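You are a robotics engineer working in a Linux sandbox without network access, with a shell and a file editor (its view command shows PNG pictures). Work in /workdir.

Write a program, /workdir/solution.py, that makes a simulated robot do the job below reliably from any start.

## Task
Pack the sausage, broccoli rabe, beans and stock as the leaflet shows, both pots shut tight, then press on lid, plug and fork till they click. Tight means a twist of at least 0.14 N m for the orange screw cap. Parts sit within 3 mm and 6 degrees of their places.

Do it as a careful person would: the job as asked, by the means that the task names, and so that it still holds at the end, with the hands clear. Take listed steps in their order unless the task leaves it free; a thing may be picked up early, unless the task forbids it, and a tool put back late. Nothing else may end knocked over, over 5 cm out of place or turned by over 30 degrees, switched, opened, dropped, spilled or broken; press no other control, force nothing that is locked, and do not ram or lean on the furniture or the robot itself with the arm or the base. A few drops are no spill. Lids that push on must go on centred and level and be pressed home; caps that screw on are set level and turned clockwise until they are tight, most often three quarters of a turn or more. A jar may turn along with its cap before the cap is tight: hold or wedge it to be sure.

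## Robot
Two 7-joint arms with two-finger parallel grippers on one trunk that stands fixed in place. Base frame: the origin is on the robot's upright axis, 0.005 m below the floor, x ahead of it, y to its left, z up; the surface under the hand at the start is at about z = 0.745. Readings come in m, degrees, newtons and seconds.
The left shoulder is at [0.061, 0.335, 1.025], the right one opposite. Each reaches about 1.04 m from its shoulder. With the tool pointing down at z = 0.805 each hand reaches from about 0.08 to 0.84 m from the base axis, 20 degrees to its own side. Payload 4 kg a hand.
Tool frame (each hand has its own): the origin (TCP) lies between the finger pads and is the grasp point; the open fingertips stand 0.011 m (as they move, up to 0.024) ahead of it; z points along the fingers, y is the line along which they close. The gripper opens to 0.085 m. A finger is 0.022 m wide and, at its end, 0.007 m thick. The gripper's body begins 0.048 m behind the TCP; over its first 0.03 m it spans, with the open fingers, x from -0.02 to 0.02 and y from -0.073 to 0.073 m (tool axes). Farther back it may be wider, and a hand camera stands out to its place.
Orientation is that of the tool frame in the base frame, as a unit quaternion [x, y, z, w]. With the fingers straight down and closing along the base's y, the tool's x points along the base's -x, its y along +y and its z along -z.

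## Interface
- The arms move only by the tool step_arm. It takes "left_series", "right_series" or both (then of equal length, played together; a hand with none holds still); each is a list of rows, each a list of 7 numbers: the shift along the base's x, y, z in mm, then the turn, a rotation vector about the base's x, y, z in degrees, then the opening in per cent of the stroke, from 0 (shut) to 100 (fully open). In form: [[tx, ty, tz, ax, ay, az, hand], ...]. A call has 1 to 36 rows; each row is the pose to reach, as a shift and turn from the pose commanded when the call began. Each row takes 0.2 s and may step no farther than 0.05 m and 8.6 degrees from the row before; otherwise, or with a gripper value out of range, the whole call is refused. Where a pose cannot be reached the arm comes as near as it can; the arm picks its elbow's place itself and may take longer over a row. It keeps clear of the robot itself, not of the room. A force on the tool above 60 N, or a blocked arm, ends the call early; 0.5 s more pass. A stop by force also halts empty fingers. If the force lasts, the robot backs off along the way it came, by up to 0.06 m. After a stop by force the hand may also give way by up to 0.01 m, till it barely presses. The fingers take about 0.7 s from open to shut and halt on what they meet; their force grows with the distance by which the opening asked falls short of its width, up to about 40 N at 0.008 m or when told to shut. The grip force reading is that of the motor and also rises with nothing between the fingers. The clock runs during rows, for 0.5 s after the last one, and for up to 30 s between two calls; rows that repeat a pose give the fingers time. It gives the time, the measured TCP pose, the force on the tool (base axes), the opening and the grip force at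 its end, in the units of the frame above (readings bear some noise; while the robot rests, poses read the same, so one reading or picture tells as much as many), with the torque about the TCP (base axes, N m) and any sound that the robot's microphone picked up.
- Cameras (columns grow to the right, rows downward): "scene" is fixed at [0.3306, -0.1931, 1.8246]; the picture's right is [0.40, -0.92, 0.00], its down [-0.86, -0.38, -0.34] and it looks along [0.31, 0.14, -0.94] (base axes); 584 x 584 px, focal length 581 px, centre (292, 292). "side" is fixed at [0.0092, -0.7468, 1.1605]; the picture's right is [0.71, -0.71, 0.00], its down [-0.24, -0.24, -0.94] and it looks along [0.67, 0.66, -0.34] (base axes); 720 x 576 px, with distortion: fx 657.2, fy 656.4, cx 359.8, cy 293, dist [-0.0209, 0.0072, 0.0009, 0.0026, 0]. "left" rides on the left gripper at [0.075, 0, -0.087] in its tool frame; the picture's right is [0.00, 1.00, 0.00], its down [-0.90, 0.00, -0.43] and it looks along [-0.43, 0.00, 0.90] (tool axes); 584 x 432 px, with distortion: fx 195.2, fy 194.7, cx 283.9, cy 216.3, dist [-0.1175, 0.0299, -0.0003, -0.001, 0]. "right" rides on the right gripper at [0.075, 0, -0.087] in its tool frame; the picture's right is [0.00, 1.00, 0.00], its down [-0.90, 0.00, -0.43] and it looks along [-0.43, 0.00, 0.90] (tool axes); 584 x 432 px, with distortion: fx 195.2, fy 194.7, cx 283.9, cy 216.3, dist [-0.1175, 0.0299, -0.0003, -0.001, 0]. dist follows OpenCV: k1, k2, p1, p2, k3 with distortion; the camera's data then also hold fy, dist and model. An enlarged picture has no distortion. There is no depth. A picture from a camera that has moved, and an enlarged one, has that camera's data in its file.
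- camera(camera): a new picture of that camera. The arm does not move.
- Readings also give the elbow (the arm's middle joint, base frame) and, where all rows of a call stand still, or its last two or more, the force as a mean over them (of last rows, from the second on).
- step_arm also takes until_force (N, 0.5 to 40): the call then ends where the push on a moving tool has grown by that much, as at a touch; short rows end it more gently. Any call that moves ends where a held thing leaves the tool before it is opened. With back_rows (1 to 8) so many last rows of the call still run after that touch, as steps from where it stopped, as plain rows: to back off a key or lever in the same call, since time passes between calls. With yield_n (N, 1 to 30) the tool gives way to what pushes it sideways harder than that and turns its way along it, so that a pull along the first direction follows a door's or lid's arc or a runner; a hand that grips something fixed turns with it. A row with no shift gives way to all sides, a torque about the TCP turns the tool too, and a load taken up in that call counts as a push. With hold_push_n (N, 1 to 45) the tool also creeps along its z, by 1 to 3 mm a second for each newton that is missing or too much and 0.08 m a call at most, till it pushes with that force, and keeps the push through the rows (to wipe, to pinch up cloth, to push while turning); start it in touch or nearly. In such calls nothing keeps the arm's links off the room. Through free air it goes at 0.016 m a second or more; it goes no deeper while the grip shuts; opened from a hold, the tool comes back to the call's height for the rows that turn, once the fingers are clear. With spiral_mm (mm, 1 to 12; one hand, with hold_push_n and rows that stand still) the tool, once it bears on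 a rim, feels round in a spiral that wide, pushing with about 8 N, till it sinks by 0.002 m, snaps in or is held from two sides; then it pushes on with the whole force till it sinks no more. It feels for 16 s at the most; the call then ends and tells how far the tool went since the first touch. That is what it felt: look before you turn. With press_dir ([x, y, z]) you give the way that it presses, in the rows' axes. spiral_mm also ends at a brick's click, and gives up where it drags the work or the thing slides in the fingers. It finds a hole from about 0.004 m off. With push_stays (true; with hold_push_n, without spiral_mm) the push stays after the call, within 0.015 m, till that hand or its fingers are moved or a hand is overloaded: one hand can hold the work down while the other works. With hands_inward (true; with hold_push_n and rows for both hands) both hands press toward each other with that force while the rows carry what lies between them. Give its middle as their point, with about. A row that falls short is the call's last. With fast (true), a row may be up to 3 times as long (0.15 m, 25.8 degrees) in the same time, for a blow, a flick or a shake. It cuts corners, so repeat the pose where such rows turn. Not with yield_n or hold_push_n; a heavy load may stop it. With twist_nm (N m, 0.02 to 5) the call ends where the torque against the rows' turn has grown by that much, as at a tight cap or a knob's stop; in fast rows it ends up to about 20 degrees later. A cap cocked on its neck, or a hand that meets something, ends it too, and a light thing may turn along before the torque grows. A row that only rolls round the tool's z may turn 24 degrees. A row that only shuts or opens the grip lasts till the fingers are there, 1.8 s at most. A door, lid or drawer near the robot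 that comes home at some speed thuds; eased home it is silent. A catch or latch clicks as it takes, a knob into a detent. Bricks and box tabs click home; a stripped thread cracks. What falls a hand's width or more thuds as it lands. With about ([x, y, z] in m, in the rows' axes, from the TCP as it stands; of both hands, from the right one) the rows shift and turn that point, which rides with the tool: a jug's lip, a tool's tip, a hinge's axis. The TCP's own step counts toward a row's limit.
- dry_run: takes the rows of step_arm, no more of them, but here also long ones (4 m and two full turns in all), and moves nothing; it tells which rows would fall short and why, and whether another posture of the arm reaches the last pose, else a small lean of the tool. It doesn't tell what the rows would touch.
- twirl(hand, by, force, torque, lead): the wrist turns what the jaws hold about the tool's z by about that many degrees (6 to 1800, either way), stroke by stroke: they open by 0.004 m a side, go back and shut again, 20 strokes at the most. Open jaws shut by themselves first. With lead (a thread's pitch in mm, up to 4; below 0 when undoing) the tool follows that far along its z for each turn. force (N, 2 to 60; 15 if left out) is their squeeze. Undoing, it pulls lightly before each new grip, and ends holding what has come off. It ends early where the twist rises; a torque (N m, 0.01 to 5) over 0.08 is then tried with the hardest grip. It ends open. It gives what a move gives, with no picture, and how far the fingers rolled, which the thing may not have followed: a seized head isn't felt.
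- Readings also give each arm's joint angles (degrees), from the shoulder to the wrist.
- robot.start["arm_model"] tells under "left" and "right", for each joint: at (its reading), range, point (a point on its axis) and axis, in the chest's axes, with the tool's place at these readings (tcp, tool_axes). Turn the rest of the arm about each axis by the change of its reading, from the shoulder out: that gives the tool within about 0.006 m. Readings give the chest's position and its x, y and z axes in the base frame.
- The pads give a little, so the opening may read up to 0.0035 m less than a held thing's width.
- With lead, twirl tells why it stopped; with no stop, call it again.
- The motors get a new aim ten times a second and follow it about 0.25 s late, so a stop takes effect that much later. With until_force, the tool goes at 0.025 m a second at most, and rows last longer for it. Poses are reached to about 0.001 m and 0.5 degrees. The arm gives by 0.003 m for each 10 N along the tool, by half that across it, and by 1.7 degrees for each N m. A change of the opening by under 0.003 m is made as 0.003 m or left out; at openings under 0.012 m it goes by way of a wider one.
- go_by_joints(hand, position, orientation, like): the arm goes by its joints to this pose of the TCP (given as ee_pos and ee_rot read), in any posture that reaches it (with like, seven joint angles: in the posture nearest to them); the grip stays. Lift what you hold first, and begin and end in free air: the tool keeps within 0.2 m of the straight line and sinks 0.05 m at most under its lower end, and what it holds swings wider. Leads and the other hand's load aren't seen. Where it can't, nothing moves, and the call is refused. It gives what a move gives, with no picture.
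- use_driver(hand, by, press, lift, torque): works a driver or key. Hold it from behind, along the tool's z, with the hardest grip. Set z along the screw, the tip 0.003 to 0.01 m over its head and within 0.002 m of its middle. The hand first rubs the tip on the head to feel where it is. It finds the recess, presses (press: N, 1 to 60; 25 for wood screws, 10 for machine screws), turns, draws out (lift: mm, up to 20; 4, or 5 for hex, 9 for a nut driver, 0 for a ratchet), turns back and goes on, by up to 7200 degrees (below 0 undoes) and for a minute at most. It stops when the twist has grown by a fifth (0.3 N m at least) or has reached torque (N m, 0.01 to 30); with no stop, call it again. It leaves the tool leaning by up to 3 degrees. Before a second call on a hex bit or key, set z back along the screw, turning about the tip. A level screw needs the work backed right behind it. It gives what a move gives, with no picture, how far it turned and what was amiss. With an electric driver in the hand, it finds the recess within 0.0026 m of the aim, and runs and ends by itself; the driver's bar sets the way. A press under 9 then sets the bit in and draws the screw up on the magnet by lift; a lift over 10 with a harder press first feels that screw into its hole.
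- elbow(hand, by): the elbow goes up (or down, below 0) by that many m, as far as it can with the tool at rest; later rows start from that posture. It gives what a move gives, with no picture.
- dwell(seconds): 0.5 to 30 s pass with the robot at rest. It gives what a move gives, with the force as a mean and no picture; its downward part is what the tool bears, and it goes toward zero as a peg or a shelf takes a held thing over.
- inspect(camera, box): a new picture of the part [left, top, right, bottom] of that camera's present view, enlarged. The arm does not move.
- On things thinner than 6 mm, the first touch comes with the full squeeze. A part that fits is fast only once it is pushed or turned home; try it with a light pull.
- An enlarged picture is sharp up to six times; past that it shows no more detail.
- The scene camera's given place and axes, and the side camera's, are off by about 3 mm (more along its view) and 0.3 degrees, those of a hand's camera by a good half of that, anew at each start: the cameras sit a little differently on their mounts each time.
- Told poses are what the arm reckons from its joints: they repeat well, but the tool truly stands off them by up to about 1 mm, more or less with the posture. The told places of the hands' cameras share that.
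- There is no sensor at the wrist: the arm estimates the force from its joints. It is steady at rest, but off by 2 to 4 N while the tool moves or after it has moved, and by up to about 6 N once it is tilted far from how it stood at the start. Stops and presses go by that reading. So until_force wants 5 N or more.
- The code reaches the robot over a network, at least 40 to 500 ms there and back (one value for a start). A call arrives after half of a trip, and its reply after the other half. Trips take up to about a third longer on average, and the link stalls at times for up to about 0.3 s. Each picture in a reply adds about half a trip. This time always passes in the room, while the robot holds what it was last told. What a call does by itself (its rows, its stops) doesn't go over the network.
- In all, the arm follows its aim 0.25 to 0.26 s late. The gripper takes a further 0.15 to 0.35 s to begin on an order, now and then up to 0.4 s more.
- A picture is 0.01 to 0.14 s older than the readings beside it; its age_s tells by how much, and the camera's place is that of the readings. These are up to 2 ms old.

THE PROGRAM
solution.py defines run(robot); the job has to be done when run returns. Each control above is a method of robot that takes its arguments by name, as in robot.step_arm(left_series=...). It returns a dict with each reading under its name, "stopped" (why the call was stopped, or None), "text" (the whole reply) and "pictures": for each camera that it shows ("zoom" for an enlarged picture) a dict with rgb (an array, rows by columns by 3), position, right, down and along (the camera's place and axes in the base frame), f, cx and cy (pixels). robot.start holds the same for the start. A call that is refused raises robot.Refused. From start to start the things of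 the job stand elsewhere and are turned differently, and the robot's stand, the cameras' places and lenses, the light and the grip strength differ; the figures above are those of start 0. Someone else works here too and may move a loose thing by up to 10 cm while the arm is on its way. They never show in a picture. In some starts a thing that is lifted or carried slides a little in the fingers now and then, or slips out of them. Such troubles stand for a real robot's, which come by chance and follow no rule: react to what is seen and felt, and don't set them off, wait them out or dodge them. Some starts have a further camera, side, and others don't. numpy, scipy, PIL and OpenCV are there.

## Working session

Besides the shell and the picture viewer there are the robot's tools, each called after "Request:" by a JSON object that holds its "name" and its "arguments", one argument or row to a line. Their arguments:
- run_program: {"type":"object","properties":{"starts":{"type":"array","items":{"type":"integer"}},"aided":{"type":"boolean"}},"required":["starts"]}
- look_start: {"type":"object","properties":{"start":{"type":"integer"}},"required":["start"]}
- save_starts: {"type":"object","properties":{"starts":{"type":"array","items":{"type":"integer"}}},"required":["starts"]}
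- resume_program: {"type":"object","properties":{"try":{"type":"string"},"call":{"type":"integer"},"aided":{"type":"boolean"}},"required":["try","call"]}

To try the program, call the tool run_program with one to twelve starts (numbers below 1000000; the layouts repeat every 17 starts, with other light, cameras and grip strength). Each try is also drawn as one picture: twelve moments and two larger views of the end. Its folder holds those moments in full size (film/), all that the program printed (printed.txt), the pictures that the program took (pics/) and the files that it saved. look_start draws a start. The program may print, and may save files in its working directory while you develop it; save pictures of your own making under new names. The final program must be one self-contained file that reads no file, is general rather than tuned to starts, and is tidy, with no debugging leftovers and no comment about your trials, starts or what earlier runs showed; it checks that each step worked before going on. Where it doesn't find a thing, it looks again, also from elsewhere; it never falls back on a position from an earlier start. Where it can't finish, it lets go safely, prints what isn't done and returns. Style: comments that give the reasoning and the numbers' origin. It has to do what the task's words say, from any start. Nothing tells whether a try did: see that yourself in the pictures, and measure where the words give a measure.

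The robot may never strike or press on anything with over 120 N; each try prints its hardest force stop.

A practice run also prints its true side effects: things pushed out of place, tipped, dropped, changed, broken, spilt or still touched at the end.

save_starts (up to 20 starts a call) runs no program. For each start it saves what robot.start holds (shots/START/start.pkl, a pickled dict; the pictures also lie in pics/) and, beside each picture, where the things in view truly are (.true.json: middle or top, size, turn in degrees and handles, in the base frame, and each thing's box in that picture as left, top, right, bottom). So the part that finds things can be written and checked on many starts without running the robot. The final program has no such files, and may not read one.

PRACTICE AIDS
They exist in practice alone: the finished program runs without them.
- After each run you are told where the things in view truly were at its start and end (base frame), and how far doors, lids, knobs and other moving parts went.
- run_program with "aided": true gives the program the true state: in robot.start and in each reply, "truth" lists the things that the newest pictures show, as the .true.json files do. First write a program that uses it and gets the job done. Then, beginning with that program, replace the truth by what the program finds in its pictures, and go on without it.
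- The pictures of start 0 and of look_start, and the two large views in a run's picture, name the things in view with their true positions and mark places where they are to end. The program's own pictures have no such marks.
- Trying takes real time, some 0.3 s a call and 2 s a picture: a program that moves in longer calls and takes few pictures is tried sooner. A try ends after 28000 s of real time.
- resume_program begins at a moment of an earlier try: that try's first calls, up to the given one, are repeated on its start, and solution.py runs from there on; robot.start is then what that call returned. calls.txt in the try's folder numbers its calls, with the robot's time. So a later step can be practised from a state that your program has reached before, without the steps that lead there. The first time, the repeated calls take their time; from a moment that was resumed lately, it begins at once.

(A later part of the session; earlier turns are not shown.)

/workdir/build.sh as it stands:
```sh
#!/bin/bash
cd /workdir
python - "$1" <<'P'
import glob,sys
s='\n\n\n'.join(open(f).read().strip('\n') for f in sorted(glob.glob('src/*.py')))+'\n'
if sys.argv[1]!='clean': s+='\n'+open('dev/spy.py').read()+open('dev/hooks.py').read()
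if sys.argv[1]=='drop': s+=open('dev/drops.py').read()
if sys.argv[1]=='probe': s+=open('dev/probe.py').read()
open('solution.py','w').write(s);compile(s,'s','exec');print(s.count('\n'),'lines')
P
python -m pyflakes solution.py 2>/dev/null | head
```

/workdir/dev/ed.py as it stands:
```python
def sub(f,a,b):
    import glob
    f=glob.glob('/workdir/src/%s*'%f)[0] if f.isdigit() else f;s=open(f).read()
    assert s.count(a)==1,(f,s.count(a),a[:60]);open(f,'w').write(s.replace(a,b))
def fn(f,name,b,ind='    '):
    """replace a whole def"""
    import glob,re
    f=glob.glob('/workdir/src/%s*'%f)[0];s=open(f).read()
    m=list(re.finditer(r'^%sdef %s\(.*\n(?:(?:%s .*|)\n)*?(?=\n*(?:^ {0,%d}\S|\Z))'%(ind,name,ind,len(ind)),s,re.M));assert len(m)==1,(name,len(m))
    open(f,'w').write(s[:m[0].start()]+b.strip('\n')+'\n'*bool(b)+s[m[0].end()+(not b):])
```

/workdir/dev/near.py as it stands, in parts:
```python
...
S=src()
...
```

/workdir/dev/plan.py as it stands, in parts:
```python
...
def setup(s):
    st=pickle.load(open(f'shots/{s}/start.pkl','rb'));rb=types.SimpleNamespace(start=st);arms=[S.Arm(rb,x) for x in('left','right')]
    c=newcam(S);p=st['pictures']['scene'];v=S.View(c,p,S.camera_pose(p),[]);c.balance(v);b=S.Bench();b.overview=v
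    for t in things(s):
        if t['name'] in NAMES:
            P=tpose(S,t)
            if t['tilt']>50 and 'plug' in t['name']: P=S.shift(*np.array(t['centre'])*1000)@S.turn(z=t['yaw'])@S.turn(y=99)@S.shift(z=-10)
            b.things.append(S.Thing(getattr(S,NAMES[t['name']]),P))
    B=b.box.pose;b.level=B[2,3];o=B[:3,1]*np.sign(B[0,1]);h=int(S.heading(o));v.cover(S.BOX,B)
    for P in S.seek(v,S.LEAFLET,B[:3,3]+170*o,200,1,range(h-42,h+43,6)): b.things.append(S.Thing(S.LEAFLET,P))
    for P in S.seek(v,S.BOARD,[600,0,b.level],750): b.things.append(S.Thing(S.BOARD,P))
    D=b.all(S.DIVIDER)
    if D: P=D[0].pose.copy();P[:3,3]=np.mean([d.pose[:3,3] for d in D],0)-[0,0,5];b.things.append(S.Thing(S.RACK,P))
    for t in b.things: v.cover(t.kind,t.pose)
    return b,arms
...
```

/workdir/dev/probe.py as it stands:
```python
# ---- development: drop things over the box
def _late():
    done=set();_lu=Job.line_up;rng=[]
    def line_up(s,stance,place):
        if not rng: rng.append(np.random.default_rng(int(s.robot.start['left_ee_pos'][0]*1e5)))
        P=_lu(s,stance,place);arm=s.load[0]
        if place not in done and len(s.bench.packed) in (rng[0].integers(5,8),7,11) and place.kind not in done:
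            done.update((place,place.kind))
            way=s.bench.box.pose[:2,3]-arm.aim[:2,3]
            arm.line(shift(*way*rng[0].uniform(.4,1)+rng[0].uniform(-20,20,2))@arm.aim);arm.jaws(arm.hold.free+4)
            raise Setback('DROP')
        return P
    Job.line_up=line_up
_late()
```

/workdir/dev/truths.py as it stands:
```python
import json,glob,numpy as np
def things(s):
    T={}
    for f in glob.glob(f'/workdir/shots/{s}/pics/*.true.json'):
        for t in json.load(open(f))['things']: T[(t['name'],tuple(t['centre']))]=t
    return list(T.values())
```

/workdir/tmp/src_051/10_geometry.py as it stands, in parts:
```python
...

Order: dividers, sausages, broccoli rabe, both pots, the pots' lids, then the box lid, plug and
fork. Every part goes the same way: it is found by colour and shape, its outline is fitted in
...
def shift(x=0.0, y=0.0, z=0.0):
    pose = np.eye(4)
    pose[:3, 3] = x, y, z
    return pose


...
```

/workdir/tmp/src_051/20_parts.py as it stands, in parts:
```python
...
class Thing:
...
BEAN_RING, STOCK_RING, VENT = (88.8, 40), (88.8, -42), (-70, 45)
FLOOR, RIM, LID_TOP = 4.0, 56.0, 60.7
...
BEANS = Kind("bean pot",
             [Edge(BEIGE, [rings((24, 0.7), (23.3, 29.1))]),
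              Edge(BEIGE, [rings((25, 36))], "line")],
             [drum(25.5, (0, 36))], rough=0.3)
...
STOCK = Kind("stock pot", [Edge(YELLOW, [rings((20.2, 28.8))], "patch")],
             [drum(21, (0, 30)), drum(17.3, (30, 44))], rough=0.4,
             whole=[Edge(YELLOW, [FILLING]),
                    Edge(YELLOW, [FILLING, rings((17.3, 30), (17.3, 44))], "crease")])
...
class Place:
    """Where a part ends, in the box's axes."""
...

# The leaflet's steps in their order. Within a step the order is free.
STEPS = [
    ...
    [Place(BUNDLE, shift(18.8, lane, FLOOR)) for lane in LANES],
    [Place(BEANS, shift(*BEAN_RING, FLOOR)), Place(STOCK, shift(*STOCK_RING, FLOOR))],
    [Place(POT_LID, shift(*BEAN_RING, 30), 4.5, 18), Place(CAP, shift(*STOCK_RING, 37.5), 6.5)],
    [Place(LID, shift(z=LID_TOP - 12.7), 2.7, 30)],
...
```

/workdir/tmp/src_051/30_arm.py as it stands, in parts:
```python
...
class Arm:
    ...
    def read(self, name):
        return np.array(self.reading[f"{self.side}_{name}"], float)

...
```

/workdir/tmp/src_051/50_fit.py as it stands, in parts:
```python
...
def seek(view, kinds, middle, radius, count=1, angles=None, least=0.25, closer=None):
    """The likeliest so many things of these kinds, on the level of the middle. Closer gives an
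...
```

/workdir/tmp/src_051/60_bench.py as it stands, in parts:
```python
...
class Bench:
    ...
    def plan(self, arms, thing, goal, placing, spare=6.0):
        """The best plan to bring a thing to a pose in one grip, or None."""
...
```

View /tmp/s.png

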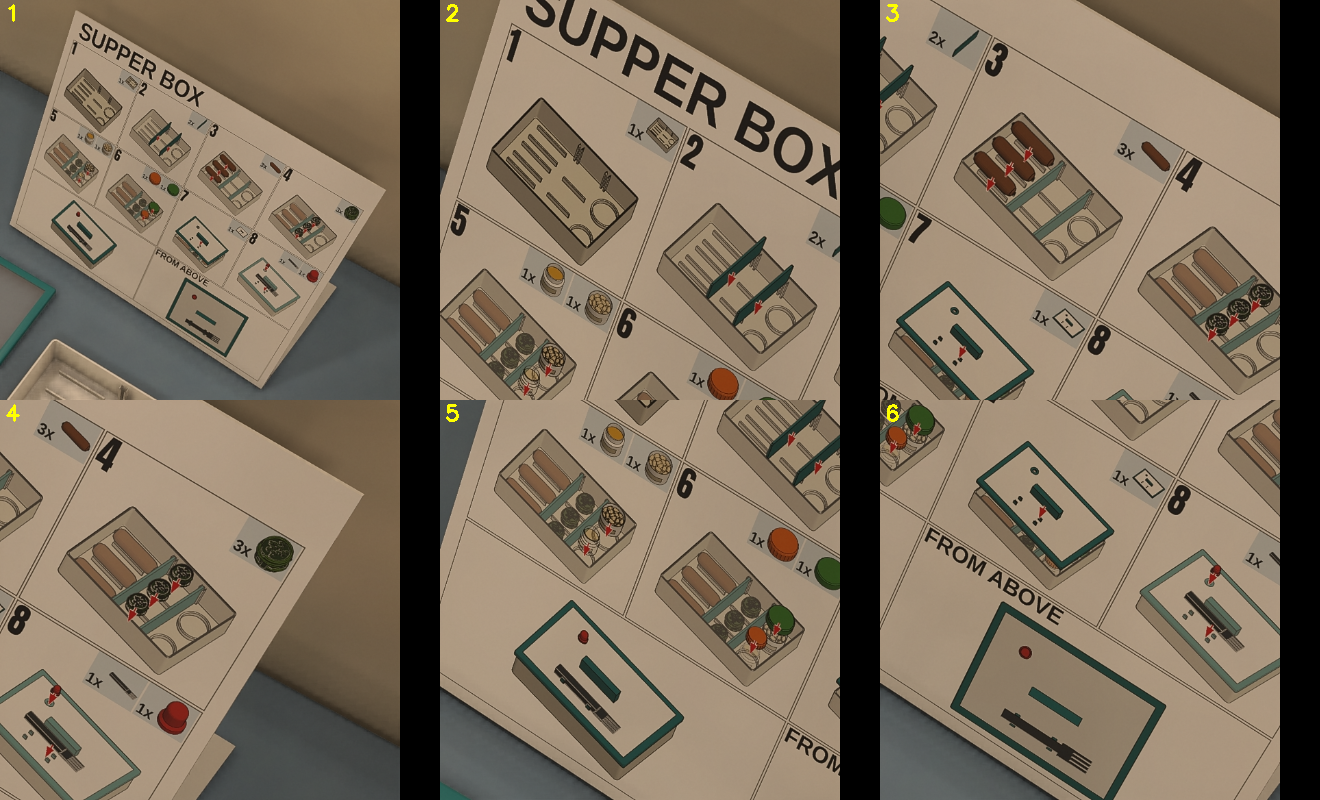

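```bash
cd /workdir && grep -n "STEPS" src/*.py; sed -n 304,318p src/70_job.py; sed -n 501,542p src/60_bench.py; sed -n 419,463p src/60_bench.py; sed -n 566,584p src/70_job.py
```

```text
src/20_parts.py:313:STEPS = [
src/20_parts.py:323:PLACES = [place for step in STEPS for place in step]
src/20_parts.py:327:                                       for place in STEPS[0]], BOX.solids, 360)
src/70_job.py:694:        for step in STEPS[:STEPS.index(last) + 1]:
src/70_job.py:723:        if ((not plan or step is STEPS[1]) and bench.box.corrections < 3
src/70_job.py:756:            for step in STEPS:
    def review(self):
        """Measures the packed food anew, as what fell among it may have knocked it aside. It then
        counts as not packed, and is ticked off again unless it is clearly off its place."""
        bench, self.jostled = self.bench, False
        arm = nearest(self.arms, bench.box.pose)
        for place in [place for place in bench.packed if place.kind in FOOD]:
            thing = Thing(place.kind, bench.box.pose @ place.pose, corrections=2)
            arm.jaws(STROKE)
            self.stand_over(arm, thing.pose[:3, 3], 100)
            bench.packed.remove(place)
            bench.things.append(thing)
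            self.check(arm, thing, place)

    # ---- handling

    def without(self, thing):
        bench = copy.copy(self)
        bench.things = [other for other in self.things if other is not thing]
        return bench

    def effort(self, arms, box):
        """What the remaining work in and right beside the box would cost, were it to stand there.
        What can't be got at counts 100."""
        def cost_of(part, others, leaving):
            return next((grip.cost + way[0] for grip in grips(part.kind, True)
                         for arm in arms if (way := self.stance(
                             arm, part.kind, grip, part.pose, others, leaving, 5))), 100)

        others = [*self.all(LEAFLET), Thing(BOX, box),
                  *(Thing(place.kind, box @ place.pose) for place in self.packed)]
        total = sum(cost_of(part, others + self.all(BOARD), False) for part in self.things
                    if (part.examined or part.kind in (DIVIDER, SAUSAGE, FORK))
                    and not self.in_box(part)
                    and self.clearance(apply(part.pose, part.kind.shell), others) < 25)
        for place in PLACES:
            if place not in self.packed:
                others.append(Thing(place.kind, box @ place.pose))
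                total += cost_of(others[-1], others[:-1], True)
        return total

    def handier(self, arms):
        """A pose nearer the robot to which the box can slide so that more of its places come
        within reach, or None. Short slides are preferred: they need not be undone."""
        box = self.box
        best = (self.effort(arms, box.pose) - 50, None)
        if best[0] < 50:
            return None
        others = [thing for thing in self.things if thing is not box]
        for far, side, angle in grid((25, 42, 70, 100), (0, -30, 30, -60, 60, -135, 135, 180),
                                     (0, -10, 10, -22, 22)):
            way = np.r_[apply(turn(z=heading(-box.pose[:2, 3]) + side), [far, 0, 0]), 0, 0, angle]
            pose = moved(box.pose, way)
            if all(self.clearance(apply(moved(box.pose, way * part), BOX.shell), others) > 7 * part
                   for part in (1, 0.65, 0.3)) and self.plan_slide(arms, pose):
                cost = self.effort(arms, pose) + abs(angle) / 3 + 25 * (far > STRAY)
                best = min(best, (cost, pose), key=lambda pair: pair[0])
        return best[1]
    def way_home(self, thing):
        """For a bundle that lies low in a free place, anyhow: the way to that place's middle."""
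        for place in PLACES:
            if place.kind is thing.kind.part is BUNDLE and place not in self.packed:
                way = (apply(self.box.pose @ place.pose, [0, 0, BUNDLE.height / 2])
                       - apply(thing.pose, [0, 0, thing.kind.height / 2]))
                if norm(way[:2]) < 22 and way[2] > -9:
                    return way[:2]
        return None

    def way_out(self, arms, thing, arm, tool):
        """The shortest shift along its ground, with the tool on top of it, after which a thing
        that is hemmed in can be taken; else the one that gives it most room. What may roll goes
        lengthwise only. The rack is light enough to be pushed ahead a little, if it has to be."""
        def after(way):
            return [Thing(RACK, shift(*way * pushed) @ other.pose) if other.kind is RACK else other
                    for other in self.others(thing)]

        kind, shell = thing.kind, apply(shift(z=2) @ thing.pose, thing.kind.shell)
        way = self.way_home(thing)
        if way is not None and norm(way) > 2 and thing.corrections % 3:
            return way
        rolls = kind is SAUSAGE or kind.period and kind.upright and not kind.upright.period
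        tight, ways = min(self.clearance(shell, self.others(thing)), 1) - 1.5, []
        for (far, pushed), side in itertools.product(
                ((15, 0), (30, 0), (50, 0), (15, 1), (30, 1), (STRAY, 1), (75, 0), (110, 0)),
                range(0, 360, 180 if rolls else 30)):
            way = apply(turn(z=heading(thing.pose[:3, 0]) + side), [far, 0, 0])
            end = shift(*way * 0.9) @ thing.pose
            flat = shift(z=self.level - end[2, 3]) @ levelled(end)
            if self.clearance(apply(flat, kind.shell), after(way)) > 0:     # it comes off its prop
                end = flat
            if (arm.reaches(shift(*way) @ tool)
                    and (self.in_box(thing) or far <= STRAY or self.bare(kind, end))
                    and not any(pushed and apart(shift(*way) @ rack.pose, rack.home) > STRAY + 4
                                for rack in self.all(RACK))
                    and all(self.clearance(shell + part, after(part)) > tight
                            and self.room(shift(*part) @ tool, 0, after(part)) > -1
                            for part in np.linspace(way, way / 4, 4))):
                if any(self.stance(hand, kind, grip, end, after(way), False, 10)
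                       for grip in grips(kind, True) for hand in arms):
                    return way
                ways.append((self.clearance(shell + way + [0, 0, 20], after(way)) - far / 10, way))
        return max(ways, key=lambda pair: pair[0], default=(0, None))[1]

    def drag(self, thing, way=None):
        """Draws a part along with the fingertips on its top; with no way given, into the open.
        They hold better than its ground does, so 2.5 N will do; more would take the box along."""
        arm, (tool,) = self.fingertips_on(thing, sink=-2)
        way = self.bench.way_out(self.arms, thing, arm, tool) if way is None else way
        thing.odd = True
        if way is None:
            raise Setback(f"no grip gets the {thing.kind.name} to its place")
        self.go(arm, arm.within_reach(shift(z=HOVER) @ tool))
        arm.jaws(0)
        # Food is not felt for, as a touch takes 6 N; each try goes a little deeper instead.
        depth = np.clip(thing.corrections + (1 if thing.kind.upright else -1), 0, 4)
        arm.lower(shift(z=-depth if thing.kind.part in FOOD else -10) @ tool, 14)
        arm.line(arm.loaded(2.5))
        start = arm.pose
        arm.line(shift(*way) @ arm.aim, step=5, until_force=15.0)
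        thing.pose = shift(*between(start, arm.pose)[:2]) @ thing.pose
        arm.rise(HOVER)
```

```bash
cd /workdir/dev && export OMP_NUM_THREADS=1 && cat > _e.py <<'P'
from ed import *
sub('20',"""    [Place(BEANS, shift(*BEAN_RING, FLOOR)), Place(STOCK, shift(*STOCK_RING, FLOOR))],
""","""    [Place(BEANS, shift(*BEAN_RING, FLOOR))],
    [Place(STOCK, shift(*STOCK_RING, FLOOR))],
""")
sub('20',"# The leaflet's steps in their order. Within a step the order is free.","# The leaflet's steps, split where the task's words give an order. Within a step it is free.")
sub('10',"Order: dividers, sausages, broccoli rabe, both pots, the pots' lids, then the box lid, plug and","Order: dividers, sausages, broccoli rabe, beans, stock, the pots' lids, then the box lid, plug and")
P
python _e.py; cd .. && ./build.sh clean; cd dev; (timeout 550 python plan.py 0 1 2 3 4 5 6 7 8 > /tmp/p1.txt 2>&1 & timeout 550 python plan.py 9 10 11 12 13 14 15 16 > /tmp/p2.txt 2>&1; wait); cat /tmp/p1.txt /tmp/p2.txt | cut -c1-230
```

```text
2509 lines
Traceback (most recent call last):
  File "/workdir/dev/plan.py", line 22, in <module>
    b,arms=setup(s);t0=time.time();line=f'{s}:'
           ~~~~~^^^
  File "/workdir/dev/plan.py", line 6, in setup
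    st=pickle.load(open(f'shots/{s}/start.pkl','rb'));rb=types.SimpleNamespace(start=st);arms=[S.Arm(rb,x) for x in('left','right')]
                   ~~~~^^^^^^^^^^^^^^^^^^^^^^^^^^^^^
FileNotFoundError: [Errno 2] No such file or directory: 'shots/0/start.pkl'
Traceback (most recent call last):
  File "/workdir/dev/plan.py", line 22, in <module>
    b,arms=setup(s);t0=time.time();line=f'{s}:'
           ~~~~~^^^
  File "/workdir/dev/plan.py", line 6, in setup
    st=pickle.load(open(f'shots/{s}/start.pkl','rb'));rb=types.SimpleNamespace(start=st);arms=[S.Arm(rb,x) for x in('left','right')]
                   ~~~~^^^^^^^^^^^^^^^^^^^^^^^^^^^^^
FileNotFoundError: [Errno 2] No such file or directory: 'shots/9/start.pkl'
```

```bash
cd /workdir && export OMP_NUM_THREADS=1; (timeout 550 python dev/plan.py 0 1 2 3 4 5 6 7 8 > /tmp/p1.txt 2>&1 & timeout 550 python dev/plan.py 9 10 11 12 13 14 15 16 > /tmp/p2.txt 2>&1; wait); cat /tmp/p1.txt /tmp/p2.txt | cut -c1-230
```

```text
Traceback (most recent call last):
  File "/workdir/dev/plan.py", line 22, in <module>
    b,arms=setup(s);t0=time.time();line=f'{s}:'
           ~~~~~^^^
  File "/workdir/dev/plan.py", line 14, in setup
    for P in S.seek(v,S.LEAFLET,B[:3,3]+170*o,200,1,range(h-42,h+43,6)): b.things.append(S.Thing(S.LEAFLET,P))
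             ~~~~~~^^^^^^^^^^^^^^^^^^^^^^^^^^^^^^^^^^^^^^^^^^^^^^^^^^^^
  File "/workdir/src/50_fit.py", line 300, in seek
    for kind in kinds])
                ^^^^^
TypeError: 'Kind' object is not iterable
Traceback (most recent call last):
  File "/workdir/dev/plan.py", line 22, in <module>
    b,arms=setup(s);t0=time.time();line=f'{s}:'
           ~~~~~^^^
  File "/workdir/dev/plan.py", line 14, in setup
    for P in S.seek(v,S.LEAFLET,B[:3,3]+170*o,200,1,range(h-42,h+43,6)): b.things.append(S.Thing(S.LEAFLET,P))
             ~~~~~~^^^^^^^^^^^^^^^^^^^^^^^^^^^^^^^^^^^^^^^^^^^^^^^^^^^^
  File "/workdir/src/50_fit.py", line 300, in seek
    for kind in kinds])
                ^^^^^
TypeError: 'Kind' object is not iterable
```

```bash
cd /workdir && sed -n 288,319p src/50_fit.py; sed -n 135,160p src/70_job.py
```

```text
            for side in np.arange(0, 360, 360 / max(int(15 * np.sin(np.radians(slope))), 1)):
                guess = flat @ centre @ turn(z=side) @ turn(y=slope) @ inv(rest @ centre)
                yield kind, *fit(views, replace(kind, edges=kind.whole or kind.edges), guess,
                                 (10, 10, 10, 0.05 if kind.period else 20, 20, 20))


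def seek(view, kinds, middle, radius, count=1, angles=None, least=0.25, closer=None):
    """The likeliest so many things of these kinds, on the level of the middle. Closer gives an
    enlarged picture of a candidate, in which to judge it."""
    most = count + (7 if closer else 3)
    roughs = itertools.zip_longest(*[
        [(kind, pose) for pose in candidates(view, kind, np.asarray(middle), radius, most, angles)]
        for kind in kinds])
    rated = []

    def best(least):
        things = []
        for score, thing in sorted(rated, key=lambda pair: -pair[0]):
            if score > least and all(apart(thing.pose, other.pose) > 25 for other in things):
                things.append(thing)
        return things[:count]

    for rivals in roughs:
        for kind, rough in filter(None, rivals):
            close, size = closer(kind, rough) if closer else view, np.ptp(kind.points)
            pose, support = facing(close, kind, rough, (20, 20, 0.5, 0.01, 0.01, 20),
                                   8 if size < 150 else 16 if size < 300 else 32)
            rated.append((likeness(close, kind, pose) * (0.5 + support) - 0.1 * bool(kind.upright),
                          Thing(kind, pose)))
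        if len(best(0.8)) == count:     # nothing but the thing sought scores over 0.6
            break
    return best(least)
    def spot(self, view, kind, count, least=0):
        """So many things of a kind, as the scene picture shows them."""
        def closer(kind, pose):
            return bench.mask(self.enlarge(kind, pose))

        bench = self.bench
        middle = np.array([600, 0, bench.level])
        if kind is LEAFLET:
            box = bench.box.pose
            behind = box[:3, 1] * np.sign(box[0, 1])
            return seek(view, [kind], box[:3, 3] + 170 * behind, 200,
                        angles=list(heading(behind) + np.arange(-48, 49, 6)))
        if kind is DIVIDER and count == 2:
            for rack in seek(view, [FULL_RACK], middle, 750, least=0.45, closer=closer):
                rack.kind, rack.home = RACK, rack.pose
                bench.things = [thing for thing in bench.things if thing.kind is not RACK] + [rack]
                return [Thing(kind, rack.pose @ slot) for slot in IN_RACK]
        spare = sum(ghost.kind in postures(kind) for ghost in bench.ghosts) // 2
        found = seek(view, postures(kind) + [BLEACHED_STOCK] * (kind is STOCK), middle, 750,
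                     count + spare + (kind in bench.handled),
                     least=max(least, bench.proof(kind)), closer=closer)
        for thing in found:
            if thing.kind is BLEACHED_STOCK:
                thing.kind = STOCK
        return [thing for thing in found if not bench.haunted(thing)][:count]
```

```bash
cd /workdir && export OMP_NUM_THREADS=1; python - <<'P'
s=open('dev/plan.py').read()
s=s.replace("for P in S.seek(v,S.LEAFLET,B[:3,3]+170*o,200,1,range(h-42,h+43,6)): b.things.append(S.Thing(S.LEAFLET,P))","b.things+=S.seek(v,[S.LEAFLET],B[:3,3]+170*o,200,1,list(range(h-42,h+43,6)))")
s=s.replace("for P in S.seek(v,S.BOARD,[600,0,b.level],750): b.things.append(S.Thing(S.BOARD,P))","b.things+=S.seek(v,[S.BOARD],[600,0,b.level],750)")
s=s.replace("            if t['tilt']>50 and 'plug' in t['name']: P=","            if t['tilt']>50 and 'plug' in t['name']: continue;P=")
open('dev/plan.py','w').write(s)
P
(timeout 550 python dev/plan.py 0 1 2 3 4 5 6 7 8 > /tmp/p1.txt 2>&1 & timeout 550 python dev/plan.py 9 10 11 12 13 14 15 16 > /tmp/p2.txt 2>&1; wait); cat /tmp/p1.txt /tmp/p2.txt | cut -c1-230
```

```text
0: div:r3 div:r3 sau:r6 sau:r10 sau:r21 bro:r1 bro:r4 bro:r10 bea:r2 sto:r0 ora:r1 gre:r2 box:l9 plu:r4 for:l4 12s
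1: div:l5 div:l5 sau:l13 sau:r15> sau:l7 sau:r26> sau:l11 bro:l7 bro:l13 bro:r11> bro:l2 bea:l7 sto:r4 ora:l4 gre:l7 box:l7 ? for:l4 25s
2: div:l1 div:l1 sau:l5 sau:l7 sau:r9 bro:l0 bro:r1 bro:r3 bea:l1 sto:l0 gre:l1 ora:r1 box:l1 plu:l0 for:l5 7s
3: div:r1 div:r2 sau:r5 sau:r6 sau:l13 bro:r1 bro:r1 bro:r3 bea:r1 sto:r0 gre:r1 ora:r5 box:l3 plu:l1 for:l3 10s
4: div:l3 div:l3 [154->35 [-33.  26.   0.]] sau:l6 sau:l6 sau:l26 bro:l2 bro:r15> bro:l1 bro:l20> bro:l3 bea:l1 sto:l4 ora:l2 gre:l4 box:l4 plu:l1 for:l4 14s
5: div:l3 div:l4 sau:l12 sau:r13 sau:r25> sau:l8 bro:l2 bro:l5 bro:r12 bea:l6 sto:r2 ora:r3 gre:l6 box:l4 plu:l2 for:l3 17s
6: div:l1 div:l1 sau:l6 sau:l13 sau:l17 bro:l0 bro:l1 bro:l9 bea:l1 sto:l0 gre:l1 ora:l2 box:l1 plu:l2 for:l8 16s
7: div:l2 div:l2 sau:l7 sau:r9 sau:r14 bro:r2 bro:l3 bro:r10 bea:r2 sto:l1 ora:r2 gre:l4 box:l2 plu:l2 for:l2 13s
8: div:r1 div:l2 sau:r5 sau:r6 sau:r8 bro:r1 bro:r1 bro:r3 bea:r1 sto:r0 gre:r1 ora:r1 box:l2 plu:r4 for:l3 5s
9: div:l1 div:l2 sau:l5 sau:r7 sau:r12 bro:l0 bro:r1 bro:l9 bea:l1 sto:l0 ora:l0 gre:l1 box:l1 plu:l0 for:l3 9s
10: div:l6 div:r6 [300->79 [-36. -21.  10.]] sau:r7 sau:r9 sau:r16 bro:r3 bro:r5 bro:r12 bea:l3 sto:l5 gre:l2 ora:l6 box:l23> box:r9 plu:r2 for:l12 28s
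11: div:l2 div:l3 sau:l6 sau:r14 sau:r25 bro:l5 bro:r10 bro:l12 bea:l4 sto:l1 ora:r3 gre:l4 box:l3 plu:l1 for:l3 20s
12: div:r4 div:r5 sau:l9 sau:l19 sau:l24 bro:r2 bro:r4 bro:r12 bea:l2 sto:l0 ora:l0 gre:l2 box:l1 plu:l0 for:l3 18s
13: div:l3 div:l5 sau:l9 sau:r13> sau:l6 sau:r20> sau:l7 bro:l7 bro:r14 bro:r15> bro:l2 bea:l6 sto:l3 ora:l2 gre:l6 box:l3 plu:l2 for:l3 17s
14: div:r3 div:r5 sau:r9 sau:r9 sau:r15 bro:r2 bro:r5 bro:r13 bea:r2 sto:r1 ora:r1 gre:r6 box:l27> box:r13 plu:r6 for:r9 11s
15: div:l1 div:l1 sau:r6 sau:r7 sau:l16 bro:l2 bro:r5 bro:r11 bea:l1 sto:l5 gre:l1 ora:l2 box:l2 plu:l4 for:l4 17s
16: div:l2 div:l3 sau:l7 sau:l11 sau:r31> sau:l5 bro:l2 bro:l6 bro:r15> bro:l2 bea:l2 sto:l1 gre:l3 ora:l5 box:l1 plu:l0 for:l2 11s
```

```bash
cd /workdir && ./build.sh clean && awk 'length>100' solution.py; cp -r src tmp/src_052
```

```text
2509 lines
```

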